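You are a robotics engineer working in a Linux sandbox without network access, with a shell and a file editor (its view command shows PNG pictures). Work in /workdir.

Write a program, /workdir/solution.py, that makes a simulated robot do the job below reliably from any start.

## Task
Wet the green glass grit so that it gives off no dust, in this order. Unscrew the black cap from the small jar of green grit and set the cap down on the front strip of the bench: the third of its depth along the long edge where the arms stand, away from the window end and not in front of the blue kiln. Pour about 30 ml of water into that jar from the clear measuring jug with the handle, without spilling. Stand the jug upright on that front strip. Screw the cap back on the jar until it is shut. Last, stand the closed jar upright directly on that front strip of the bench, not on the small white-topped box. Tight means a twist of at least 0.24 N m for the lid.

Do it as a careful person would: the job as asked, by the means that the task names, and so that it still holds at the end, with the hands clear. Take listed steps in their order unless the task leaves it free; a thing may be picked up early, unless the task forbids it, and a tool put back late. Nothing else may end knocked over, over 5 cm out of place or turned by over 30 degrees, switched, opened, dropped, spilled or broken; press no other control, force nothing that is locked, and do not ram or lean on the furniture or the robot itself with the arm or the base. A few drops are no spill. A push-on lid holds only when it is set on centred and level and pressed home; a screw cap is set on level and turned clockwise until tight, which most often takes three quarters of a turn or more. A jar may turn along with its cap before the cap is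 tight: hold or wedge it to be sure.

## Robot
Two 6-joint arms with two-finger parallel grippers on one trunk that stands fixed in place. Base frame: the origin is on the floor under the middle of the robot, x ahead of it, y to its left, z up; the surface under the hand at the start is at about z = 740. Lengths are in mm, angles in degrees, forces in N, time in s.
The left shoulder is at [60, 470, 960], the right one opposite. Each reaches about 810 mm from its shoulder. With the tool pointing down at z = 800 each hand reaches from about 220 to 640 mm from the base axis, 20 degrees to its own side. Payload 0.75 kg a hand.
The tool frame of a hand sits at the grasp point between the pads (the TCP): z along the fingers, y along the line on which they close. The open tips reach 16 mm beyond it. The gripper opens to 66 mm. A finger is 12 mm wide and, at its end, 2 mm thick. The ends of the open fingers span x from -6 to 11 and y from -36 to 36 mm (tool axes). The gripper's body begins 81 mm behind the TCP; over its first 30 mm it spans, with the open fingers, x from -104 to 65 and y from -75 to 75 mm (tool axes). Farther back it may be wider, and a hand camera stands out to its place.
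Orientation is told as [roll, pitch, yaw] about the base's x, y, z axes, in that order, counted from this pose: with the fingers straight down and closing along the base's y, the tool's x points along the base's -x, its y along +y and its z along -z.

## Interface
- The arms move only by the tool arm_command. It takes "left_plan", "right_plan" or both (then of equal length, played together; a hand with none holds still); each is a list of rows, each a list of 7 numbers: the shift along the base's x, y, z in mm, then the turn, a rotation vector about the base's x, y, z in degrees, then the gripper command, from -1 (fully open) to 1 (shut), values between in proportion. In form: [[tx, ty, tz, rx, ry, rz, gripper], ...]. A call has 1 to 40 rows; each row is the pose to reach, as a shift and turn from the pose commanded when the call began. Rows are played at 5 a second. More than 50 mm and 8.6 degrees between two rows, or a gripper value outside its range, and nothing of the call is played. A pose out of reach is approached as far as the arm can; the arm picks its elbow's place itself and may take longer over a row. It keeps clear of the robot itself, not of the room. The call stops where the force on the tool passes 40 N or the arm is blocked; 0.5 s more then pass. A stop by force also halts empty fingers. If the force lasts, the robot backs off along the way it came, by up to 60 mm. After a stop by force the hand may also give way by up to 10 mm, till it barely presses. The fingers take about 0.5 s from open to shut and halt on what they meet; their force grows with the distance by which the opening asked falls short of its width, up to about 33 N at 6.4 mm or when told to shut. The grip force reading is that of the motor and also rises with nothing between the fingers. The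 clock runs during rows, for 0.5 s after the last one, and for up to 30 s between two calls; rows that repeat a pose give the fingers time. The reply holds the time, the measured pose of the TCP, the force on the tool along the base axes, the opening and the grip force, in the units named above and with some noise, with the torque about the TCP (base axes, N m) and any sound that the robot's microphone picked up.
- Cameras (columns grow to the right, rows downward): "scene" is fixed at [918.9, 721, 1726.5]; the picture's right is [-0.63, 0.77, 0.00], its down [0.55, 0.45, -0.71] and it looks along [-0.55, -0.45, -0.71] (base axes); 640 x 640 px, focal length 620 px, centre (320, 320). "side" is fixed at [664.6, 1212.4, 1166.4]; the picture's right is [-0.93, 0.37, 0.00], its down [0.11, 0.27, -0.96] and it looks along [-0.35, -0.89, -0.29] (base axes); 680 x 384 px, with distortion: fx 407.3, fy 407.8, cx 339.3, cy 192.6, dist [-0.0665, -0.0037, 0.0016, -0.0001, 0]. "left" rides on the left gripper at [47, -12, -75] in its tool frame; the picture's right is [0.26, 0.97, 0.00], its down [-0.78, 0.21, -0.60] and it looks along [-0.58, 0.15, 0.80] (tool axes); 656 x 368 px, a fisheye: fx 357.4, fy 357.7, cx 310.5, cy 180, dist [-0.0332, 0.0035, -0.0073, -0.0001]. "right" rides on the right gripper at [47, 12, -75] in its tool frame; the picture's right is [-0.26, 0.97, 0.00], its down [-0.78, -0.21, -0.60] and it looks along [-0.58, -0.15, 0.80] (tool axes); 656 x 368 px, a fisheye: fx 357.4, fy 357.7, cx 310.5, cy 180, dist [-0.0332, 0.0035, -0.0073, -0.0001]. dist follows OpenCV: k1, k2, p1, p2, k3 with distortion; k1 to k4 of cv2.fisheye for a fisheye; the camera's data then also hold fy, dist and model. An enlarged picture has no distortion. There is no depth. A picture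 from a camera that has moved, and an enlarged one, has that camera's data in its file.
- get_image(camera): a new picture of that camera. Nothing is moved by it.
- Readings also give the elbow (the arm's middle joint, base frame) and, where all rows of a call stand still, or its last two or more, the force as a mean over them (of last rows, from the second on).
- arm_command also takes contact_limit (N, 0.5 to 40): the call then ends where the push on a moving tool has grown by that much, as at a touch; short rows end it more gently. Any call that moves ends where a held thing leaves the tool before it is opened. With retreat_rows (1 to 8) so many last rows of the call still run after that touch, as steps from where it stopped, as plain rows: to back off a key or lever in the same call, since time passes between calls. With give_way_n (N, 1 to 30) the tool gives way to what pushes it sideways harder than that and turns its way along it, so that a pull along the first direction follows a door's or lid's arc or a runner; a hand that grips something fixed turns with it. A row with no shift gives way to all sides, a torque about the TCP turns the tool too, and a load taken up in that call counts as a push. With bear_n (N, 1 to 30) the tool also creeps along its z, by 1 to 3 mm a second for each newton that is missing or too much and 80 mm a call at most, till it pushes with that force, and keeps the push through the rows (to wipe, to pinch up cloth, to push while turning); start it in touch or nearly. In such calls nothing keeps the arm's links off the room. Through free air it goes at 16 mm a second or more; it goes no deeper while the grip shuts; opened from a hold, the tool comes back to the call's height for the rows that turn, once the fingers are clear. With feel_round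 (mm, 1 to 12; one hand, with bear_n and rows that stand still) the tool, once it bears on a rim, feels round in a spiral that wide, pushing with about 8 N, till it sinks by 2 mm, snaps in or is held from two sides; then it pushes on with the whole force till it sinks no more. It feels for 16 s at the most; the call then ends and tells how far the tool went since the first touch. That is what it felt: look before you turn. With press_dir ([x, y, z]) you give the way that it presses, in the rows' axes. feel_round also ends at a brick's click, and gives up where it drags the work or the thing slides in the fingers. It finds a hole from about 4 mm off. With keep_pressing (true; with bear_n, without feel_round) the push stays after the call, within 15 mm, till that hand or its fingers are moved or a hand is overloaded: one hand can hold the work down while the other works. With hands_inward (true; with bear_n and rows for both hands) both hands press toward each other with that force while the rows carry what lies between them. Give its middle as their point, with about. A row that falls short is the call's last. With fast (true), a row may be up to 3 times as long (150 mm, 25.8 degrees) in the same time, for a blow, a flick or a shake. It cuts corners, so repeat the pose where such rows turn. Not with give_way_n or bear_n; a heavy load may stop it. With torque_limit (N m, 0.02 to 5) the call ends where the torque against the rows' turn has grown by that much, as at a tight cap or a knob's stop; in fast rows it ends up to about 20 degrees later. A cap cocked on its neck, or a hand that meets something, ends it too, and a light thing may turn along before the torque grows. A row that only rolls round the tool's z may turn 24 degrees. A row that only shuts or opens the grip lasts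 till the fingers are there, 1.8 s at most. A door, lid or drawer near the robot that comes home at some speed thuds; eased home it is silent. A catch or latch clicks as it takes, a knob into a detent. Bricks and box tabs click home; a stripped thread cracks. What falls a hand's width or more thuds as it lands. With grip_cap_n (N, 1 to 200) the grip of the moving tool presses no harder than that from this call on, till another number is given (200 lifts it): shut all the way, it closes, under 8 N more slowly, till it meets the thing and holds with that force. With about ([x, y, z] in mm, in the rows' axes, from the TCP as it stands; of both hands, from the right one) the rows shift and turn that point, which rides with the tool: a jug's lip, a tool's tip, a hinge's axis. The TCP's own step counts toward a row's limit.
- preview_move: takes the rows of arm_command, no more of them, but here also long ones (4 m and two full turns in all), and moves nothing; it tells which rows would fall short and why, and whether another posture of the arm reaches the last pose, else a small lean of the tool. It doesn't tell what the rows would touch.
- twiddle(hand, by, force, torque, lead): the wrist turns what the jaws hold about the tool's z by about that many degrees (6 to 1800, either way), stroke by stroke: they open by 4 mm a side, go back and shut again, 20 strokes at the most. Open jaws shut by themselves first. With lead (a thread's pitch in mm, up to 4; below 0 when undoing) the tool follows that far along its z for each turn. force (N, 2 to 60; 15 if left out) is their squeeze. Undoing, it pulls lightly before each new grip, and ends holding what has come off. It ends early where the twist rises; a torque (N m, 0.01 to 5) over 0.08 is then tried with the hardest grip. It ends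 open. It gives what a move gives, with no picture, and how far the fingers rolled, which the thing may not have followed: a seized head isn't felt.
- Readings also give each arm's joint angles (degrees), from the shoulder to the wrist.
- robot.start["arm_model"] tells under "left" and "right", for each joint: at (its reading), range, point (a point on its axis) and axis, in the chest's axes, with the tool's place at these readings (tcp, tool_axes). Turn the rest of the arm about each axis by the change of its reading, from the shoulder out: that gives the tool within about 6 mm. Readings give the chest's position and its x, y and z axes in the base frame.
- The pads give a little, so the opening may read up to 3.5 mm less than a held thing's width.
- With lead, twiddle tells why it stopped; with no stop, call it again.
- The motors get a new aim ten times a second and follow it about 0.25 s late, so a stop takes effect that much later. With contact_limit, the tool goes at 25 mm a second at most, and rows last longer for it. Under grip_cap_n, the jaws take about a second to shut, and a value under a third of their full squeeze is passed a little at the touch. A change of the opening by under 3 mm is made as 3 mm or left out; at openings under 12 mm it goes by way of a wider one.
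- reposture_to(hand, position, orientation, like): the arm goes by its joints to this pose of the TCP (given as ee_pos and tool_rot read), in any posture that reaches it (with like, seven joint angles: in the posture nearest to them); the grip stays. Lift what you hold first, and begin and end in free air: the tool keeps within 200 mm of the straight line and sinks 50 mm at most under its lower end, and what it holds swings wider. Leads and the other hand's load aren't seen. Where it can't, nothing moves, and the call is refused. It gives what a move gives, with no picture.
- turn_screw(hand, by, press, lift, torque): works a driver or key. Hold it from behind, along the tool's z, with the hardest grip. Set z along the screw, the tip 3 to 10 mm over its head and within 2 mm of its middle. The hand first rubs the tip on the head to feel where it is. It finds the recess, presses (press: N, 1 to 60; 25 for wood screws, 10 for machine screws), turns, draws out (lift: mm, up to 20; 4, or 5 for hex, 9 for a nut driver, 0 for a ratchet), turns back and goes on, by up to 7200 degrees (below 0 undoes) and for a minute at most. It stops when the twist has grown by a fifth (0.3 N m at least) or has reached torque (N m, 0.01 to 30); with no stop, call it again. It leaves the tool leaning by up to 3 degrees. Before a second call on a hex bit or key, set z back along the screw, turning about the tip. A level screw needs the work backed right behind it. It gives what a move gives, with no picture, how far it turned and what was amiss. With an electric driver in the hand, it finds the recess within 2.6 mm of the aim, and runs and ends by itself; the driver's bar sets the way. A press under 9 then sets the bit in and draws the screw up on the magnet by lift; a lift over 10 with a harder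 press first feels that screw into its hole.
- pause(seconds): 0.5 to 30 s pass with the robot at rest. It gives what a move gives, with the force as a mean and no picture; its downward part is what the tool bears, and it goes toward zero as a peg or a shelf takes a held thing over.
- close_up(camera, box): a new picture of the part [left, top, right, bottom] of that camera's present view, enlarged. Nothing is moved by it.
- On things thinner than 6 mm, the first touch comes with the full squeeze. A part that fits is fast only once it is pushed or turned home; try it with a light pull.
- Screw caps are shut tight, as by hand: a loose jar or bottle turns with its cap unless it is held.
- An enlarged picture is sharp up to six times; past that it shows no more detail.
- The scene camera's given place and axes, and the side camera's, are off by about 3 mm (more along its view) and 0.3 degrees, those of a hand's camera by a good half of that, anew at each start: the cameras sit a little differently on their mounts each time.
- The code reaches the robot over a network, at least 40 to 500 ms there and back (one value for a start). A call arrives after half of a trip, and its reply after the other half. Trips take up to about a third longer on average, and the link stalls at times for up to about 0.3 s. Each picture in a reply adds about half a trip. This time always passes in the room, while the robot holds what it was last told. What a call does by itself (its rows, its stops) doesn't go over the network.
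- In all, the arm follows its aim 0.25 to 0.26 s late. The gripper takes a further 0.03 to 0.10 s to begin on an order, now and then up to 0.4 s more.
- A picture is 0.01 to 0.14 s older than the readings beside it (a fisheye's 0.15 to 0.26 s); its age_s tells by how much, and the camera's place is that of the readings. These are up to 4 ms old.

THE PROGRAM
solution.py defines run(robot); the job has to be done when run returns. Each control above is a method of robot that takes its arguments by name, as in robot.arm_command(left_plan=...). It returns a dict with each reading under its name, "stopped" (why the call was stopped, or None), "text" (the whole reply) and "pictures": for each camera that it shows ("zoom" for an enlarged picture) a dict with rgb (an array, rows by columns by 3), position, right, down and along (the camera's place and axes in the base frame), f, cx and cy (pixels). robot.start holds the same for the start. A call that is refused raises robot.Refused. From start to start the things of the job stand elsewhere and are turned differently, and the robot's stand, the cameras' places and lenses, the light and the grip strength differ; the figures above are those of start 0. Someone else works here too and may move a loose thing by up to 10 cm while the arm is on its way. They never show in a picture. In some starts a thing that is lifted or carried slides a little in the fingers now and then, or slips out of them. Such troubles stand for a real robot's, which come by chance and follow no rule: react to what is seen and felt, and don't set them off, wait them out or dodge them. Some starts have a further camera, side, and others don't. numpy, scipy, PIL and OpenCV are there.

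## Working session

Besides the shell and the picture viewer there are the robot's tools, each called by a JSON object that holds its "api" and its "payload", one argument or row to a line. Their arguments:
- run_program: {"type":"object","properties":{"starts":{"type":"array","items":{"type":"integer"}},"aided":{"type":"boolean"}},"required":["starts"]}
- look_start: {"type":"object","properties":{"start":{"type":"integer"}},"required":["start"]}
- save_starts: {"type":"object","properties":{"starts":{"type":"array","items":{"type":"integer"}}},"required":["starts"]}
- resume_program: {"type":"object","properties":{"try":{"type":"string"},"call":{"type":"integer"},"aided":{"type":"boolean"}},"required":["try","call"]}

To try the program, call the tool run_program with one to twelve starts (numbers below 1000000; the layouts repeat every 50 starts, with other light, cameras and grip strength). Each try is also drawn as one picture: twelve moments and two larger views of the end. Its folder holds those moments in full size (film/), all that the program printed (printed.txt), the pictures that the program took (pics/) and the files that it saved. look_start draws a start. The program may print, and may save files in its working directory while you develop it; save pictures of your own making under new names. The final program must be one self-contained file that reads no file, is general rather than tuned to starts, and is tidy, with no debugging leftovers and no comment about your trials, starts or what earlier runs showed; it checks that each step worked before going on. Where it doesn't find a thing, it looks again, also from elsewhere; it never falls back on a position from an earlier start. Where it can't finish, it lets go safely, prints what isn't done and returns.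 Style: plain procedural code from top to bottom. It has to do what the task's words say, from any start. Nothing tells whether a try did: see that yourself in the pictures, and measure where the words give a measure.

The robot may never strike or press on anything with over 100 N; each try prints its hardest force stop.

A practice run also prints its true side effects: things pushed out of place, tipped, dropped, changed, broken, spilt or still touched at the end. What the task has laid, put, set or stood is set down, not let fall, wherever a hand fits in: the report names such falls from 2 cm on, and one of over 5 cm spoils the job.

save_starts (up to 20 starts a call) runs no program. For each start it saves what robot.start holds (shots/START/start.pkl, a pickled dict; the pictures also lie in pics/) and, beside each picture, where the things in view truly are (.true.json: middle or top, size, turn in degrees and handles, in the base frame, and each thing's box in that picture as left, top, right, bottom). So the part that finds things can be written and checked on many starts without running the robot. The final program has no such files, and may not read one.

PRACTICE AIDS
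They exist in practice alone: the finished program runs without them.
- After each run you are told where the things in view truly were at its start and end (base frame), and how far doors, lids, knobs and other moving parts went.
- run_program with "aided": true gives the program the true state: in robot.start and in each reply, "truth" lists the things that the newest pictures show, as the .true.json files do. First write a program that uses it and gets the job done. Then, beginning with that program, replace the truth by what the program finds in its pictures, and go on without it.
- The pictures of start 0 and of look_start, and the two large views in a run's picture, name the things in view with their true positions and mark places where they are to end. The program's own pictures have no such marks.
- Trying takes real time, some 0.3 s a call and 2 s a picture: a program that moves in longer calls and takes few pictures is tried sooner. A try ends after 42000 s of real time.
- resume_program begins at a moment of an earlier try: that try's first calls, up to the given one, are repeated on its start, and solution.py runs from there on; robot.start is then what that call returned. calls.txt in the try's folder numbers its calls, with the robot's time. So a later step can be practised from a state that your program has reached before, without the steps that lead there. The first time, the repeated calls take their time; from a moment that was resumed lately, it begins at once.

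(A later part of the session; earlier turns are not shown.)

```bash
cd /workdir && wc -l arm.py see.py job.py && cat arm.py
```

```text
  338 arm.py
  311 see.py
  688 job.py
 1337 total
import time

import cv2
import numpy as np
from scipy.optimize import least_squares
from scipy.spatial.transform import Rotation

UP = np.array([0., 0., 1.])
DOWNWARD = np.diag([-1., 1., -1.])
LEVEL = np.eye(3)
JOINTS = [0, 1, 3, 4, 5, 6]
SLACK = np.array([.08, .9, .2, .1, .06, .12])
SHOULDER = {'left': np.array([60., 470., 0.]), 'right': np.array([60., -470., 0.])}
BENCH = 740.
BOX_TOP = BENCH + 66
CAP_SEAT = 64.5
S = {}


class Stuck(Exception):
    """The job cannot go on."""


class Missed(Stuck):
    """A step did not work and is worth another try."""


def turn(vector):
    return cv2.Rodrigues(np.radians(np.array(vector, float)))[0]


def rotvec(matrix):
    return Rotation.from_matrix(matrix).as_rotvec(degrees=True)


def norm(v):
    return float(np.linalg.norm(v))


def wrap(degrees):
    return (degrees + 180) % 360 - 180


def heading(degrees):
    a = np.radians(degrees)
    return np.stack([np.cos(a), np.sin(a), 0 * a], -1)


def bearing(v):
    return float(np.degrees(np.arctan2(v[1], v[0])))


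def course_to(hand, point):
    return bearing(point - SHOULDER[hand])


def at_height(point, z):
    return np.array([point[0], point[1], z], float)


def aim(course, dip, roll=0.):
    """Tool axes whose fingers point along a compass course, dipped below level and rolled."""
    return turn([0, 0, course]) @ turn([0, dip - 90, 0]) @ DOWNWARD @ turn([0, 0, roll])


def forward(hand, q, errors=None):
    """Tool pose at joint angles q; errors are six joint offsets, a tool shift and a base shift."""
    model = S['model'][hand]
    angles = q - model['at'] + (0 if errors is None else errors[:6])
    R, t = np.eye(3), np.zeros(3)
    for axis, angle, point in zip(model['axis'], angles, model['point']):
        step = turn(axis * angle)
        t, R = t + R @ (point - step @ point), R @ step
    P, R = R @ model['tcp'] + t, R @ model['tool']
    return (P, R) if errors is None else (P + R @ errors[6:9] + errors[9:], R)


def joints(hand):
    return np.array(S['now'][hand + '_joint angles'])[JOINTS]


def opening(hand):
    return S['now'][hand + '_opening']


def read_pose(hand):
    now = S['now']
    return (np.array(now[hand + '_ee_pos']),
            Rotation.from_euler('xyz', now[hand + '_tool_rot'], degrees=True).as_matrix() @ DOWNWARD)


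def pose(hand):
    """The read tool pose with the calibration applied."""
    q = joints(hand)
    (P, R), (P0, R0), (P1, R1) = read_pose(hand), forward(hand, q), forward(hand, q, S['errors'][hand])
    return P + P1 - P0, R1 @ R0.T @ R


def inverse(hand, P, R, seed=None):
    """Joint angles nearest to the seed that give this pose, and how far they miss it."""
    low, high = S['model'][hand]['range'].T + np.outer([1, -1], [5, 1.5, 5, 5, 3, 5])
    seed = np.clip(joints(hand) if seed is None else seed, low + .1, high - .1)

    def miss(q):
        p, r = forward(hand, q, S['errors'][hand])
        return np.r_[p - P, 4 * rotvec(r @ R.T)]
    fit = least_squares(miss, seed, bounds=(low, high), xtol=1e-5, max_nfev=40)
    return fit.x, norm(fit.fun)


def call(control, **arguments):
    reply = getattr(S['robot'], control)(**arguments)
    if 'left_ee_pos' in reply:
        S['now'] = reply
    S['moved'] |= {hand for hand in SHOULDER if hand + '_plan' in arguments or arguments.get('hand') == hand}
    return reply


def check_hold(hand):
    what, width = S['holds'][hand]
    if what and opening(hand) < width / 3:
        S['holds'][hand] = None, 0.
        raise Missed('the %s slipped out of the %s hand' % (what, hand))


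def sag_of(hand):
    """How far the command has to lead the joints for them to stay where they are."""
    return S['aim'][hand] - joints(hand) - S['slack'][hand]


def follow(hand, path, relax=True, sag=None, **options):
    """Moves through the joint angles of the path, taking up each joint's friction as it reverses."""
    q, slack = joints(hand), S['slack'][hand]
    sag = sag_of(hand) if sag is None else sag
    stations = [(S['aim'][hand], slack)]
    for before, after in zip([q] + list(path), path):
        slack = np.clip(slack + 8 * (after - before), -SLACK, SLACK)
        last, goal = stations[-1][0], after + sag + slack
        (P0, R0), (P1, R1) = forward(hand, last), forward(hand, goal)
        n = int(max(norm(P1 - P0) / 46, norm(rotvec(R1 @ R0.T)) / 8.2)) + 1
        stations += [(last + (goal - last) * k / n, slack) for k in range(1, n + 1)]
    stations = stations[1:] + [stations[-1], (path[-1] + sag, 0 * slack)] * relax
    while stations:
        (P0, R0), rows, played = forward(hand, S['aim'][hand]), [], [S['aim'][hand]]
        while stations and len(rows) < 40 and (not rows or norm(rows[-1][3:6]) < 165):
            S['aim'][hand], S['slack'][hand] = stations.pop(0)
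            P, R = forward(hand, S['aim'][hand])
            rows.append([*map(float, P - P0), *map(float, rotvec(R @ R0.T)), S['grip'][hand]])
            played.append(S['aim'][hand])
        reply = call('arm_command', **{hand + '_plan': rows}, **options)
        if 'measured one' in reply['text']:
            S['aim'][hand], S['slack'][hand] = joints(hand), np.zeros(6)
        elif reply['stopped']:
            way = np.concatenate([np.linspace(a, b, 9) for a, b in zip(played, played[1:])])
            P, R = read_pose(hand)
            S['aim'][hand] = min(way, key=lambda q: norm(forward(hand, q)[0] - P) + norm(rotvec(forward(hand, q)[1] @ R.T)))
            S['slack'][hand] = np.zeros(6)
        elif 'out of reach' in reply['text']:
            S['aim'][hand] = joints(hand) + sag + S['slack'][hand]
        check_hold(hand)
        if reply['stopped']:
            break
    return reply['stopped']


def eased(n):
    """Fractions of a move that starts and ends gently and takes n rows at full speed."""
    speed = np.ones(n) if n < 3 else np.r_[.3, .7, np.ones(n - 2), .7, .3]
    return np.cumsum(speed) / speed.sum()


def through(hand, poses):
    """Joint path through the poses, or None where the arm cannot take them."""
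    path = [joints(hand)]
    for P, R in poses:
        q, miss = inverse(hand, P, R, path[-1])
        if miss > 6:
            return None
        path.append(q)
    return path[1:]


def move(hand, P, R, step=30., swing=6., within=None, **options):
    """Moves the tool along a straight line; with within, corrects until it is that near."""
    for _ in range(4):
        P0, R0 = forward(hand, joints(hand), S['errors'][hand])
        P1 = P + P0 - pose(hand)[0]
        twist = rotvec(R @ R0.T)
        n = int(max(norm(P1 - P0) / step, norm(twist) / swing)) + 1
        path = through(hand, [(P0 + (P1 - P0) * s, turn(twist * s) @ R0) for s in eased(n)])
        if path is None:
            raise Stuck('the %s arm cannot reach %s' % (hand, np.round(P)))
        stopped = follow(hand, path, **options)
        if stopped or within is None or norm((pose(hand)[0] - P) * [1, 1, .5]) < within:
            break
    return stopped


def shift(hand, by, **options):
    P, R = pose(hand)
    return move(hand, P + by, R, **options)


def travel(hand, q, step=40., swing=7.5):
    """Moves all joints evenly to q."""
    q0 = joints(hand)
    poses = [forward(hand, q0 + (q - q0) * s) for s in np.linspace(0, 1, 11)]
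    pace = max(max(norm(a[0] - b[0]) / step, norm(rotvec(a[1] @ b[1].T)) / swing) for a, b in zip(poses, poses[1:]))
    return follow(hand, [q0 + (q - q0) * s for s in eased(int(10 * pace) + 1)])


def reposture(hand, q):
    """Goes to q by the joints, also where the wrist has to bend the other way."""
    P, R = forward(hand, q)
    orientation = Rotation.from_matrix(R @ DOWNWARD).as_euler('xyz', degrees=True)
    try:
        reply = call('reposture_to', hand=hand, position=P.tolist(), orientation=orientation.tolist(),
                     like=np.insert(q, 2, 0).tolist())
    except S['robot'].Refused as refusal:
        print('   REFUSED', refusal, q - joints(hand))  # dev
        return travel(hand, q)
    S['aim'][hand] = joints(hand) if reply['stopped'] else q
    S['slack'][hand] = np.clip(S['aim'][hand] - joints(hand), -SLACK, SLACK)
    check_hold(hand)
    return reply['stopped']


def roll(hand, angle, rise=0., step=8., **options):
    """Turns the last joint alone (clockwise from above is positive), rising as a thread would."""
    q, (P, R) = joints(hand), forward(hand, joints(hand), S['errors'][hand])
    change = inverse(hand, P + rise * UP, R)[0] - q + np.eye(6)[5] * angle
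    n = int(abs(angle) / step) + 1
    return follow(hand, [q + change * k / n for k in range(1, n + 1)], **options)


def fingers(hand, width, rows=3):
    S['grip'][hand] = float(np.clip(1 - width / 33, -1, 1))
    call('arm_command', **{hand + '_plan': [[0, 0, 0, 0, 0, 0, S['grip'][hand]]] * rows})
    return opening(hand)


def begin(robot):
    start = robot.start
    S.clear()
    S.update(robot=robot, now=start, view=dict(start['pictures']), model={}, mount={}, errors={}, sights={},
             grip={}, aim={}, slack={}, gape={}, holds={}, moved=set(), shut=True)
    chest = np.array(start['chest position'])
    for hand, model in start['arm_model'].items():
        axis = np.array(model['axis'])[JOINTS]
        S['model'][hand] = dict(axis=axis / np.linalg.norm(axis, axis=1)[:, None], at=np.array(model['at'])[JOINTS],
                                point=np.array(model['point'])[JOINTS] + chest, tcp=model['tcp'] + chest,
                                range=np.array(model['range'])[JOINTS],
                                tool=Rotation.from_matrix(np.array(model['tool_axes']).T).as_matrix())
        picture, (P, R) = start['pictures'][hand], read_pose(hand)
        S['mount'][hand] = (R.T @ (picture['position'] - P), camera_axes(picture) @ R)
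        S['errors'][hand], S['sights'][hand], S['grip'][hand] = np.zeros(12), [], -1.
        S['aim'][hand], S['slack'][hand] = inverse(hand, P, DOWNWARD)[0], np.zeros(6)
        S['gape'][hand], S['holds'][hand] = 66, (None, 0.)


def camera_axes(picture):
    return np.array([picture['right'], picture['down'], picture['along']])


def project(picture, points):
    d = (points - picture['position']) @ camera_axes(picture).T
    x, y, z = d[..., 0], d[..., 1], d[..., 2]
    if picture.get('model') == 'fisheye':
        r, k = np.hypot(x, y) + 1e-9, picture['dist']
        t = np.minimum(np.arctan2(r, z), 1.4)
        scale = t * (1 + k[0] * t ** 2 + k[1] * t ** 4 + k[2] * t ** 6 + k[3] * t ** 8) / r
    else:
        scale = 1 / np.maximum(z, 1.)
    return np.stack([picture['cx'] + picture['f'] * x * scale,
                     picture['cy'] + picture.get('fy', picture['f']) * y * scale], -1)


def sample(image, uv):
    flat = uv.reshape(-1, 2).astype(np.float32) - .5
    grid = np.resize(flat, (len(flat) // 1024 + 1, 1024, 2))
    values = cv2.remap(image, grid, None, cv2.INTER_LINEAR, borderMode=cv2.BORDER_REPLICATE)
    return values.reshape((-1,) + image.shape[2:])[:len(flat)].reshape(uv.shape[:-1] + image.shape[2:])


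def inside(picture, uv, margin=3):
    return ((uv > margin) & (uv < np.array(picture['rgb'].shape[1::-1]) - margin)).all(-1)


def shifted(picture, by, R, about):
    return dict(picture, position=about + by + R @ (picture['position'] - about),
                **{axis: R @ picture[axis] for axis in ('right', 'down', 'along')})


def corrected(camera, picture):
    if camera not in S['model']:
        return picture
    (P0, R0), (P1, R1) = read_pose(camera), pose(camera)
    return shifted(picture, P1 - P0, R1 @ R0.T, P0)


def settle(camera):
    """A picture is older than its readings, so a hand that has just moved has to stand for a moment."""
    if camera in S['moved']:
        time.sleep(.4)
        S['moved'].clear()


def look(camera):
    settle(camera)
    S['view'][camera] = corrected(camera, call('get_image', camera=camera)['pictures'][camera])
    return S['view'][camera]


def zoom(camera, point, radius):
    """An enlarged picture of what lies within the radius of the point."""
    settle(camera)
    view = S['view'][camera]
    if camera in S['model']:
        (P, R), (place, axes) = pose(camera), S['mount'][camera]
        view = dict(view, position=P + R @ place, **dict(zip(('right', 'down', 'along'), axes @ R.T)))
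    size = np.array(view['rgb'].shape[1::-1])
    half = radius * view['f'] / norm(point - view['position'])
    middle = np.clip(project(view, point), 10, size - 10)
    box = np.r_[np.maximum(middle - half, 0), np.minimum(middle + half, size)]
    return corrected(camera, call('close_up', camera=camera, box=box.tolist())['pictures']['zoom'])


def centre(hand, point, goal, within):
    """Brings a point of the tool frame to the goal by the waist, the wrist's pitch and, for the height, the elbow."""
    for _ in range(6):
        q, (P, R) = joints(hand), pose(hand)
        miss = goal - P - R @ point
        n = 2 if abs(miss[2]) < 1.5 else 3
        if n == 2 and norm(miss[:2]) < within:
            return
        steps = np.eye(6)[[0, 4, 2][:n]]
        places = [p + r @ point for p, r in (forward(hand, q + step) for step in (0, *steps))]
        follow(hand, [q + np.linalg.solve((places[1:] - places[0])[:, :n].T, miss[:n]) @ steps])
```

```bash
cd /workdir && cat job.py
```

```text
from see import *
from devt import checkpoint  # dev

SPOUT = np.array([-68., 0., 132.5])
PIVOT = np.array([-20., 0., 120.])
MOUTH = 74.5
TOP_GRIP = 19.5
STROKE = 90.
JAR_FLOOR = 2.4
DOSE = 30.
SAFE_TILT = 55.
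SETBACK = 23.5
CLEARANCE = 2.5
LOOKS = {'jar': (38, 70, .45), 'cap': (7, 50, .5), 'jug': (75, 150, .36)}


def outline_of(name):
    return {'jar': shut_jar_outline if S['shut'] else open_jar_outline, 'cap': cap_outline, 'jug': jug_outline}[name]


def examine(camera, name, around, reach=15, leeway=0.):
    """Place and axes of a thing from a close look round a point, or None."""
    middle, radius, least = LOOKS[name]
    P, R, match = locate(zoom(camera, around + middle * UP, radius), outline_of(name), around, reach)
    print('   examine', camera, name, P, P - around, round(bearing(R[:, 0])), round(match, 2))  # dev
    return (P, R) if match > least - leeway else None


def search(camera, name, around):
    """Looks closely at whatever resembles the thing on the bench or the box round a point."""
    wide = look(camera) if camera in SHOULDER else zoom(camera, around + 60 * UP, 260)
    outline = jug_body_outline if name == 'jug' else outline_of(name)
    levels = [BENCH] if name == 'jug' else sorted([BENCH, BOX_TOP], key=lambda z: abs(z - around[2]))
    for z in levels:
        for P in scan(wide, outline, at_height(around, z), 170, 3.)[:3]:
            found = examine(camera, name, P)
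            if found:
                return found


def overhead(hand, point, spin=0.):
    """Fingers down at the point, leaning outward where the arm would not reach otherwise."""
    return aim(course_to(hand, point), 90 - max(norm((point - SHOULDER[hand])[:2]) - 555, 0) / 3, spin)


def rise(hand):
    """Lifts the hand over everything that stands on the front strip."""
    P, R = pose(hand)
    for z in {'left': (1000, 960), 'right': (940, 910)}[hand]:
        if P[2] < z - 25 and inverse(hand, at_height(P, z), R)[1] < 2:
            return move(hand, at_height(P, z), R, step=40, relax=False)


def go(hand, P, R, like):
    rise(hand)
    reposture(hand, inverse(hand, P, R, np.array(like, float))[0])


def hover(hand, point, z, back=0., spin=0.):
    place = at_height(point, z) - back * heading(course_to(hand, point))
    go(hand, place, overhead(hand, place, spin), [joints(hand)[0], 10, 90, 0, 70, spin])


def find(hand, name, expected=True):
    """Looks down at a thing, from other viewpoints too, until it is found; returns its axes."""
    gape(hand, 66)
    for back, aside in ((140, 0), (190, 90), (190, -90), (70, 0)):
        around = S[name]
        hover(hand, around + aside * heading(course_to(hand, around) + 90), BENCH + 325, back)
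        found = expected and examine(hand, name, around, 25) or search(hand, name, around)
        if found:
            S[name] = at_height(found[0], min(BENCH, BOX_TOP, key=lambda z: abs(z - found[0][2])))
            return found[1]
        expected = search('scene', name, around)
        if expected:
            S[name] = expected[0]
    raise Stuck('the %s is nowhere to be seen' % name)


def grip(hand, what, least, most):
    width = fingers(hand, 0, 5)
    if not least < width < most:
        raise Missed('the %s hand did not get hold of the %s' % (hand, what))
    S['holds'][hand] = what, width


def withdraw(hand):
    """Opens the fingers as far as they were before, and backs off along them."""
    S['holds'][hand] = None, 0.
    if opening(hand) < S['gape'][hand] - 3:
        fingers(hand, S['gape'][hand])
    P, R = pose(hand)
    if P[2] < 930:
        move(hand, P - 65 * R[:, 2] + 10 * UP, R, step=22)


def gape(hand, width):
    S['gape'][hand] = width
    if abs(opening(hand) - width) > 3:
        fingers(hand, width, 1)


def set_down(hand, P, R):
    """Lowers what the hand holds until it stands, which is expected with the tool at P."""
    move(hand, P + 24 * UP, R, relax=False)
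    for _ in range(3):
        if not move(hand, P - 10 * UP, R, step=4, contact_limit=8) or pose(hand)[0][2] < P[2] + 9:
            break
    withdraw(hand)


def calibrate(hand, back, z):
    box = at_height(S['box'], BOX_TOP)
    for further, aside in ((0, 0), (-30, 50), (30, -50), (-60, 0)):
        hover(hand, box + aside * heading(course_to(hand, box) + 90), z, back + further)
        if sight_box(hand):
            return
        if S['sights'][hand]:
            moved = find_box(S['view'][hand])
            S['box'] = S['box'] if moved is None else moved
    raise Stuck('the %s hand cannot make out the box' % hand)


def survey():
    for camera in ('scene', 'scene', 'right', 'left'):
        S['box'] = find_box(look(camera))
        if S['box'] is not None:
            break
    else:
        raise Missed('the box with the jar is nowhere to be seen')
    box = at_height(S['box'], BOX_TOP)
    x = box[0] + 55
    S.update(level=JAR_FLOOR, poured=0., tilt=66., jar=box, jug=at_height(box + [0, 285, 0], BENCH), park=at_height(box + [10, -165, 0], BENCH),
             stand=np.array([x, max(box[1] + 265, 470 - np.sqrt(max(490 ** 2 - (x - 60) ** 2, 0))), BENCH]))
    calibrate('right', 120, 1056)
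    calibrate('left', 240, 1080)


def turn_jug(wanted):
    """Takes the jug by its rim and stands it on its place with the handle the wanted way."""
    foot, handle, options = S['jug'], S['handle'], []
    short = wrap(wanted - handle)
    for side in (50, 90, 130, -50, -90, -130):
        for swing in (short, short - 360 * np.sign(short), 0):
            for flip in (90, -90):
                A, B = (P + 58 * heading(a + side) + 128 * UP for P, a in ((foot, handle), (S['stand'], handle + swing)))
                spin = wrap(course_to('left', A) - handle - side - flip)
                end = spin - swing + course_to('left', B) - course_to('left', A)
                far = max(norm((P - SHOULDER['left'])[:2]) for P in (A, B))
                cost = 9 * max(abs(spin), abs(end), 160) + 3 * max(far, 520) + .3 * abs(swing) + .1 * abs(spin)
                options.append((cost + 300 * (abs(wrap(short - swing)) > 8), A, B, spin, swing))
    _, A, B, spin, swing = min(options, key=lambda option: option[0])
    print('   rim', A, B, spin, swing)  # dev
    gape('left', 44)
    hover('left', A, A[2] + 90, spin=spin)
    R = overhead('left', A, spin)
    move('left', A + 45 * UP, R, within=4, relax=False)
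    if move('left', A, R, step=5, contact_limit=15) and pose('left')[0][2] > A[2] + 8:
        raise Missed('a finger met the jug')
    grip('left', 'rim', 1.5, 9)
    shift('left', 32 * UP, step=12)
    upright, above = aim(course_to('left', A), 90, spin), S['stand'] + 28 * UP
    move('left', above + A - foot, upright, step=25)
    turns = [turn(swing * s * UP) for s in eased(int(abs(swing) / 7.5) + 1)]
    follow('left', through('left', [(above + T @ (A - foot), T @ upright) for T in turns]))
    S['jug'] = S['stand']
    set_down('left', B, turns[-1] @ upright)


def ready_jug():
    """Sees to it that the jug stands clear of the jar, with its handle where the left hand can take it."""
    wanted = course_to('left', S['stand']) + 102
    for _ in range(4):
        S['handle'] = bearing(find('left', 'jug', 'handle' in S)[:, 0])
        if norm(S['jug'] - S['stand']) < 25 and abs(wrap(S['handle'] - wanted)) < 10:
            return
        turn_jug(wanted)
    raise Stuck('the jug does not come to stand where its handle can be taken')


def take_top(name, spin):
    """Grips the loose cap, or the jar by its top, from above with the right hand."""
    part = 'cap' if name == 'cap' or S['shut'] else 'jar'
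    below = CAP_SEAT * UP * (name == 'jar')
    gape('right', 66)
    hover('right', S[name], (S[name] + below)[2] + 105, spin=spin)
    for _ in range(4):
        top, R = S[name] + below, overhead('right', S[name], spin)
        move('right', top + 52 * UP, R, relax=False)
        found = examine('right', part, top if part == 'cap' else S[name])
        if not found:
            withdraw('right')
            find('right', name)
            raise Missed('the %s was not where it had been seen' % name)
        top = found[0] + below * (part == 'jar')
        S[name] = at_height(top, S[name][2])
        if norm((top - pose('right')[0])[:2]) < 6:
            break
    move('right', top + TOP_GRIP * UP, R, step=10, within=2)
    S['sag'] = sag_of('right')
    grip('right', name, *((39, 46) if part == 'cap' else (33, 46)))


def carry_jar(goal):
    """Stands the jar, whose top the right hand holds, at the goal."""
    P, height = pose('right')[0], pose('right')[0][2] - S['jar'][2]
    R = overhead('right', goal, joints('right')[5])
    shift('right', (BOX_TOP + height + 36 - P[2]) * UP, step=12)
    move('right', at_height(goal, BOX_TOP + height + 30), R, step=25)
    S['jar'] = goal
    set_down('right', goal + height * UP, R)


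def centre_jar():
    """Puts the jar back on the middle of the box, where the left hand has room to hold it."""
    calibrate('right', 120, 1056)
    find('right', 'jar')
    if norm(S['jar'] - at_height(S['box'], BOX_TOP)) > 12:
        take_top('jar', 0)
        carry_jar(at_height(S['box'], BOX_TOP))


def jar_pose(back, up):
    R = aim(course_to('left', S['jar']) + 11, 20, 180)
    return S['jar'] + (38 + up) * UP - (3 + back) * R[:, 2], R


def hold_jar():
    """Grips the jar from the side with the left hand."""
    gape('left', 66)
    go('left', *jar_pose(90, 120), [66, 25, 90, 70, -22, 115])
    sight_box('left')
    for back, up in ((90, 120), (60, 12)):
        if up < 100:
            move('left', *jar_pose(back, up), relax=False)
        found = examine('left', 'jar', S['jar'], leeway=.08 * (up < 100))
        if not found or norm(found[0] - at_height(S['box'], BOX_TOP)) > 16:
            withdraw('left')
            calibrate('left', 240, 1080)
            centre_jar()
            raise Missed('the jar was not in the middle of the box')
        S['jar'] = at_height(found[0], BOX_TOP)
    move('left', *jar_pose(38, 0), within=3, relax=False)
    move('left', *jar_pose(0, 0), step=12, within=3)
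    grip('left', 'jar', 46, 54)


def look_at_collar(spread):
    """A picture from the hand that holds the jar, which also tells where the jar now is."""
    picture = look('left')
    foot, _, match = fit([picture], near_collar_outline, S['jar'], LEVEL, [spread, spread, .8, 0, 0, 0], sided=True)
    print('   collar', foot, foot - S['jar'], round(match, 2))  # dev
    if match > .46:
        S['jar'] = foot
    return picture


def cap_gap(guess, spread):
    """Where the cap's lower rim is, measured from the jar's foot, or None."""
    picture = look_at_collar(min(spread, 2))
    for widen in (1, 2):
        rim, _, match = fit([picture], skirt_outline, S['jar'] + guess, LEVEL,
                            widen * np.array([spread, spread, 1.2, 0, 0, 0]), sided=True)
        print('   gap', rim - S['jar'], 'guess', guess, round(match, 2))  # dev
        if match > .38:
            return rim - S['jar']


def clear_spin():
    """The right hand's spin from which a clockwise stroke keeps its fingers off the left hand's camera."""
    passing = course_to('right', S['jar']) + 90 - bearing(-pose('left')[1][:, 2])
    return wrap(2 * passing) / 2 - 90 - STROKE / 2


def unload():
    """Takes back whatever push the right hand has built up on the cap."""
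    follow('right', [joints('right')], sag=S['sag'])


def regrip(spin, place):
    """Lets go of the cap on the jar, turns the wrist to this angle and grips the cap again at the place."""
    unload()
    S['holds']['right'] = None, 0.
    fingers('right', 51)
    roll('right', spin - joints('right')[5])
    centre('right', 0 * UP, place, 2)
    grip('right', 'jar', 39, 46)


def unscrew():
    """Undoes the cap stroke by stroke until it can be lifted off the neck."""
    hold_jar()
    take_top('jar', clear_spin() + STROKE)
    start, spin = pose('right')[0], joints('right')[5]
    roll('right', -16, step=2, relax=False)
    roll('right', 16 - STROKE, rise=1)
    for strokes in ((1, 2, 3), (3, 3), (3, 3)):
        for done in strokes:
            regrip(spin, start + .7 * done * UP)
            roll('right', -STROKE, rise=1)
        P, R = pose('right')
        move('right', P + 14 * UP, R, step=4)
        gap = cap_gap(pose('right')[0] - start + CAP_SEAT * UP, 2.5)
        if gap is not None and gap[2] > 70.5:
            S['shut'], S['cap'] = False, S['jar']
            S['holds']['right'] = 'cap', opening('right')
            return
        move('right', P, R, step=4)
    unload()
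    raise Missed('the cap did not come off')


def park_cap():
    spin = joints('right')[5]
    shift('right', (940 - pose('right')[0][2]) * UP)
    R = overhead('right', S['park'], spin)
    move('right', at_height(S['park'], 930), R)
    S['cap'] = S['park']
    set_down('right', S['park'] + TOP_GRIP * UP, R)


def open_jar():
    if S['shut']:
        unscrew()
    else:
        find('right', 'cap')
        take_top('cap', 0)
    park_cap()
    withdraw('left')
    found = examine('right', 'cap', S['park'])
    if not found:
        raise Missed('the cap does not lie where it was set down')
    S['cap'] = at_height(found[0], BENCH)


def pour_course():
    """The compass course from the jar to the jug along which one wrist joint does nearly all the tipping."""
    return course_to('left', S['jar']) + 112


def watch(view):
    """Points the right hand's camera at the jar."""
    course, dip, up, back, like = {'high': (115, 66, 185, 165, [10, 25, 100, 45, 70, -125.]),
                                   'level': (115, 27, 55, 170, [10, 25, 100, 45, 70, -125.]),
                                   'front': (pour_course(), 66, 175, 150, [40, 10, 110, 0, 70, 0.])}[view]
    reposture('right', inverse('right', S['jar'] + up * UP - back * heading(course), aim(course, dip), np.array(like))[0])


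def handle_pose(back, up):
    R = aim(S['handle'] - 90, 6)
    return S['jug'] + 95 * heading(S['handle']) + (98 + up) * UP + (4 - back) * R[:, 2], R


def take_jug():
    """Grips the jug's handle with the left hand, while the right one checks that the jug is still there."""
    gape('left', 36)
    go('left', *handle_pose(60, 140), [30, 5, 150, 5, -65, 0])
    move('left', *handle_pose(45, 0), within=4)
    found = examine('right', 'jug', S['jug'], leeway=.12) or examine('scene', 'jug', S['jug'], leeway=.12)
    if not found or norm((found[0] - S['jug'])[:2]) > 16 or abs(wrap(bearing(found[1][:, 0]) - S['handle'])) > 9:
        raise Missed('the jug was not where it had been seen')
    move('left', *handle_pose(0, 0), step=12, within=4)
    grip('left', 'handle', 3, 12)
    P, R = pose('left')
    S['hang'] = R.T @ (S['jug'] - P), R.T @ turn(S['handle'] * UP) @ turn([0, -2.5, 0])
    S['taken'] = P, R
    shift('left', 28 * UP, step=8, relax=False)


def jug_pose():
    (P, R), (p, r) = pose('left'), S['hang']
    return P + R @ p, R @ r


def spout_goal(height):
    """Where the spout has to be for its lip to lie just inside the jar's near rim."""
    return S['jar'] + (MOUTH + height) * UP + SETBACK * heading(pour_course())


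def pour_pose(tilt, height):
    """The left hand's pose that tips the jug by this much with its spout so high over the jar's rim."""
    J, (p, r) = turn(pour_course() * UP) @ turn([0, -tilt, 0]), S['hang']
    return spout_goal(height) - J @ SPOUT - J @ r.T @ p, J @ r.T


def frame_jar():
    """A picture of the jar and the jug over it, shifted so that the jar shows where it is known to stand."""
    foot, J = jug_pose()
    picture = zoom('right', (foot + J @ PIVOT + S['jar'] + 30 * UP) / 2, 135)
    jar, _, match = locate(picture, open_jar_outline, S['jar'], 12)
    print('   frame', jar - S['jar'], across(picture, jar, jar - S['jar']), round(match, 2))  # dev
    if match < .4:
        raise Missed('the jar is no longer where it was')
    return shifted(picture, across(picture, jar, S['jar'] - jar), LEVEL, jar)


def sight_jug(pictures):
    """How the jug hangs in the fingers, and how far that moves the spout; one picture only corrects what it can tell."""
    (foot, J), (hand, R) = jug_pose(), pose('left')
    spout = foot + J @ SPOUT

    def outline(eye):
        return jug_outline(eye + PIVOT) - np.r_[PIVOT, 0, 0, 0]
    slides = [down * J[:, 2] + deeper * R[:, 2] for down in (0, 12) for deeper in (0, 12)][:len(pictures) ** 2]
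    P, K, match = max((fit(pictures, outline, foot + J @ PIVOT - slide, J, [4, 4, 4, 2, 2, 2]) for slide in slides),
                      key=lambda f: f[2])
    change = P + K @ (SPOUT - PIVOT) - spout
    print('   jug', change, rotvec(K @ J.T), round(match, 2), [round(match_at(p, outline, P, K), 2) for p in pictures])  # dev
    if match < .22:
        raise Missed('the jug cannot be made out over the jar')
    if len(pictures) == 1:
        change, K = across(pictures[0], spout, change), J
    return (R.T @ (spout + change - K @ SPOUT - hand), R.T @ K), norm(change)


def spout_place(q):
    """Where the spout is at these joint angles, and how far the jug is tipped."""
    (P, R), (p, r) = forward('left', q, S['errors']['left']), S['hang']
    P = P + pose('left')[0] - forward('left', joints('left'), S['errors']['left'])[0]
    return np.r_[P + R @ (p + r @ SPOUT), np.degrees(np.arccos(min((R @ r)[2, 2], 1)))]


def tipped(q, height, tilt):
    """The joint angles q with the wrist changed to give this height of the spout and tilt of the jug."""
    goal, wrist = np.r_[spout_goal(height), tilt], np.eye(6)[3:]

    def miss(x):
        return np.r_[(spout_place(q + x @ wrist) - goal) * [1, 1, 2, 10], .05 * x]
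    return q + least_squares(miss, np.zeros(3)).x @ wrist


def glide(start, end, rows):
    """A joint path so gentle at both ends that the water does not slosh."""
    return [start + (end - start) * (1 - np.cos(np.pi * k / rows)) / 2 for k in range(1, rows + 1)]


def ready_pose(height):
    """Joint angles from which the wrist alone tips the jug into the pouring pose, with the water still far from the lip."""
    return tipped(inverse('left', *pour_pose(71, CLEARANCE))[0], height, SAFE_TILT)


def aim_spout():
    """Sights the spout from the front and from the side and brings it down to the jar's rim."""
    watch('front')
    front = frame_jar()
    watch('level')
    S['hang'] = sight_jug([front, frame_jar()])[0]
    goal = ready_pose(16)
    for rows in (8, 3, 3, 3):
        follow('left', glide(joints('left'), goal, rows), relax=False)
        print('   arm miss', goal - joints('left'))  # dev
        if abs(goal - joints('left'))[:3].max() < .28:
            break
    follow('left', glide(joints('left'), tipped(joints('left'), CLEARANCE + 4, SAFE_TILT), 6))
    S['hang'] = sight_jug([frame_jar()])[0]


def bring_jug():
    shift('left', 130 * UP, relax=False)
    travel('left', inverse('left', *pour_pose(0, 160), np.array([48, 35, 85, 5, -25, 0.]))[0], step=30)
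    follow('left', through('left', [pour_pose(45 * s, 160 - 120 * s) for s in eased(11)]), relax=False)
    follow('left', glide(joints('left'), ready_pose(22), 12))


def back_off():
    """Tips the jug back and lifts its spout clear of the jar."""
    q = joints('left')
    back = tipped(q, spout_place(q)[2] - spout_goal(0)[2] + 3, SAFE_TILT)
    follow('left', glide(q, back, 8) + glide(back, tipped(back, 22, SAFE_TILT), 6), relax=False)


def dash(tilt):
    """Tips the jug this far for a moment: a slow trickle would spatter."""
    q = joints('left')
    peak = tipped(q, CLEARANCE, tilt)
    rise = glide(q, peak, int((tilt - spout_place(q)[3]) / 1.3) + 2)
    follow('left', rise + [peak] * 2 + glide(peak, tipped(peak, CLEARANCE, tilt - 7), 5), relax=False)


def pour():
    """Pours dash by dash, judging each tilt from what the last one gave. False if the jug shifts in the fingers."""
    width, tilt, wanted = opening('left'), S['tilt'] - 3, 0.
    while tilt < 88:
        before = S['poured']
        dash(tilt)
        time.sleep(1)
        S['tilt'], S['poured'] = tilt, max(gauge(), before + wanted / 3 * (before > 15))
        print('   DASH tilt', round(tilt, 2), 'now', spout_place(joints('left')) - np.r_[spout_goal(0), 0], 'level', round(S['level'], 1), 'ml', round(S['poured'], 1))  # dev
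        if S['poured'] > DOSE - 3.5:
            return True
        if sight_jug([frame_jar()])[1] > 4.5 or abs(opening('left') - width) > .45:
            return False
        gain = max(S['poured'] - before, 1.5)
        wanted = min(DOSE - S['poured'], 16 + 1.5 * gain)
        tilt += np.log(np.expm1(wanted / 10) / -np.expm1(-gain / 10)) / 1.12
    raise Stuck('the water in the jar does not rise to 30 ml')


def jar_wall():
    picture = zoom('right', S['jar'] + 42 * UP, 60)
    foot = fit([picture], open_jar_outline, S['jar'], LEVEL, [1.5, 1.5, 1.5, 0, 0, 0])[0]
    return unrolled(picture, S['jar'] + across(picture, foot, foot - S['jar']))


def gauge():
    """Reads from the water's height how much the jar holds; the grit takes up part of the room."""
    now, alike = register(S['wall'], jar_wall())
    print('   alike', round(alike, 2))  # dev
    if alike < .6:
        raise Missed('the jar is no longer where it was')
    S['level'] = water_line(S['wall'], now, S['least'])
    return np.interp(S['level'], [3, 22.5, 42], [0, 20.5, 60])


def return_jug():
    if spout_place(joints('left'))[3] > SAFE_TILT - 8:
        back_off()
    if spout_place(joints('left'))[3] > 15:
        follow('left', glide(joints('left'), inverse('left', *pour_pose(45, 45))[0], 12), relax=False)
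        follow('left', through('left', [pour_pose(45 * (1 - s), 45 + 115 * s) for s in eased(10)]))
    P, R = S['taken']
    R = turn(2.5 * R[:, 2]) @ R
    if pose('left')[0][2] > P[2] + 80:
        travel('left', inverse('left', P + 130 * UP, R, np.array([30, 5, 140, 5, -55, 0.]))[0], step=30)
    set_down('left', P, R)


def fill_jar():
    for attempt in range(6):
        aim_spout()
        if attempt == 0:
            S['wall'], S['least'] = jar_wall(), S['level']
        if pour():
            return
        back_off()
    raise Missed('the jug keeps shifting in the fingers')


def wet_grit():
    rise('right')
    watch('high')
    sight_box('right')
    ready_jug()
    found = examine('right', 'jar', S['jar'])
    if not found or norm(found[0] - at_height(S['box'], BOX_TOP)) > 16:
        centre_jar()
        raise Missed('the jar was not in the middle of the box')
    S['jar'] = at_height(found[0], BOX_TOP)
    zoom('right', S['jug'] + 25 * UP, 75), zoom('scene', S['jug'] + 25 * UP, 75), zoom('left', S['jug'] + 25 * UP, 75)  # dev
    take_jug()
    checkpoint('jug')  # dev
    bring_jug()
    checkpoint('brought')  # dev
    fill_jar()
    checkpoint('poured')  # dev


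def stand_jug():
    if S['holds']['left'][0]:
        return_jug()
    watch('high')
    find('left', 'jug')
    zoom('right', S['jug'] + 25 * UP, 75), zoom('scene', S['jug'] + 25 * UP, 75), zoom('left', S['jug'] + 25 * UP, 75)  # dev
    if norm(S['jug'] - S['stand']) > 40:
        ready_jug()


def seat_cap():
    """Lowers the held cap over the jar's neck, centring it by what the hand at the jar sees; returns where to grip it."""
    picture, (P, R) = look('right'), pose('right')
    rim, axes, match = fit([picture], cap_outline, P - TOP_GRIP * UP, LEVEL, [2, 2, 2, 2, 2, 0])
    print('   cap', R.T @ (rim - P), rotvec(axes), round(match, 2))  # dev
    if match < .4 or norm(rotvec(axes)[:2]) > 6:
        raise Missed('the cap sits askew in the fingers')
    rim = R.T @ (rim - P)
    S['jar'] = foot = fit([look('left')], collar_outline, S['jar'], LEVEL, [2, 2, 1, 0, 0, 0])[0]
    hover('right', foot, foot[2] + 160, spin=clear_spin())
    R = overhead('right', foot, clear_spin())

    def held_rim():
        P, R = pose('right')
        return P + R @ rim

    def measure(spread):
        gap = cap_gap(held_rim() - foot, spread)
        if gap is None:
            raise Missed('the cap cannot be made out over the jar')
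        return gap
    move('right', foot + 100 * UP - R @ rim, R, step=15, relax=False)
    for height, spread in ((82, 3.5), (78, 1.5)):
        move('right', foot + height * UP - R @ rim, R, step=4)
        foot = held_rim() - measure(spread)
    S['sag'] = sag_of('right')
    checkpoint('over')  # dev
    for _ in range(8):
        centre('right', rim, foot + [0, 0, MOUTH + 2.5], .45)
        drop = np.eye(6)[1] * np.degrees(((held_rim() - foot)[2] - 67) / norm((foot - SHOULDER['right'])[:2]))
        follow('right', [joints('right') + drop * s for s in np.linspace(.2, 1, 5)])
        gap = measure(1.2)
        if gap[2] < 71:
            return at_height(pose('right')[0], foot[2] + CAP_SEAT + TOP_GRIP)
        sight = S['jar'] + gap - S['view']['left']['position']
        foot = held_rim() - gap - sight * np.clip(MOUTH - gap[2], -2.5, 0) / sight[2]
        unload()
    raise Missed('the cap does not go over the neck')


def screw_down(place):
    """Turns the seated cap stroke by stroke until it resists, and does so again when gripped afresh."""
    spin, turned, resisted = joints('right')[5], 0, 0
    S['shut'] = True
    for _ in range(9):
        resisted = resisted + 1 if roll('right', STROKE, rise=-1, step=4, torque_limit=.3) else 0
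        turned += joints('right')[5] - spin
        regrip(spin, place)
        if resisted == 2:
            break
    else:
        raise Missed('the cap does not get tight')
    checkpoint('tight')  # dev
    light = slit(look_at_collar(1), S['jar'])
    print('   turned', round(turned), 'slit', round(light, 2))  # dev
    if turned < 180 or light > .26:
        raise Missed('the cap jams before it is down')


def shut_jar():
    if S['shut']:
        open_jar()
    hold_jar()
    take_top('cap', clear_spin())
    shift('right', (BOX_TOP + 150 - pose('right')[0][2]) * UP)
    checkpoint('picked')  # dev
    screw_down(seat_cap())
    withdraw('left')


def stand_jar():
    if not S['holds']['right'][0]:
        find('right', 'jar')
        take_top('jar', 0)
    carry_jar(S['park'])
    find('right', 'jar')
    if norm(S['jar'] - S['park']) > 40:
        raise Missed('the jar does not stand where it was set down')
    rise('left')


def let_go():
    """Sets down whatever the hands carry and takes them clear."""
    if S['holds']['right'][0] == 'cap':
        park_cap()
    withdraw('right')
    if S['holds']['left'][0] == 'handle':
        return_jug()
    withdraw('left')
    for hand, side in (('right', -1), ('left', 1)):
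        hover(hand, np.array([330., 330. * side, 0]), 1050)


STEPS = [(survey, 'finding the jar'),
         (ready_jug, 'making room beside the jar'),
         (open_jar, 'unscrewing the cap and setting it down'),
         (wet_grit, 'pouring the water'),
         (stand_jug, 'standing the jug on the front strip'),
         (shut_jar, 'screwing the cap back on'),
         (stand_jar, 'standing the jar on the front strip')]


def work(steps):
    for done, (step, _) in enumerate(steps):
        for attempt in range(5):
            try:
                step()
                checkpoint(step.__name__)  # dev
                break
            except (Stuck, S['robot'].Refused) as trouble:
                print('TROUBLE', step.__name__, trouble)  # dev
                let_go()
                if attempt == 4 or not isinstance(trouble, Missed):
                    print('Stopped: %s. Not done: %s.' % (trouble, '; '.join(words for _, words in steps[done:])))
                    return
    print('Done.')


def run(robot):
    begin(robot)
    work(STEPS)
```

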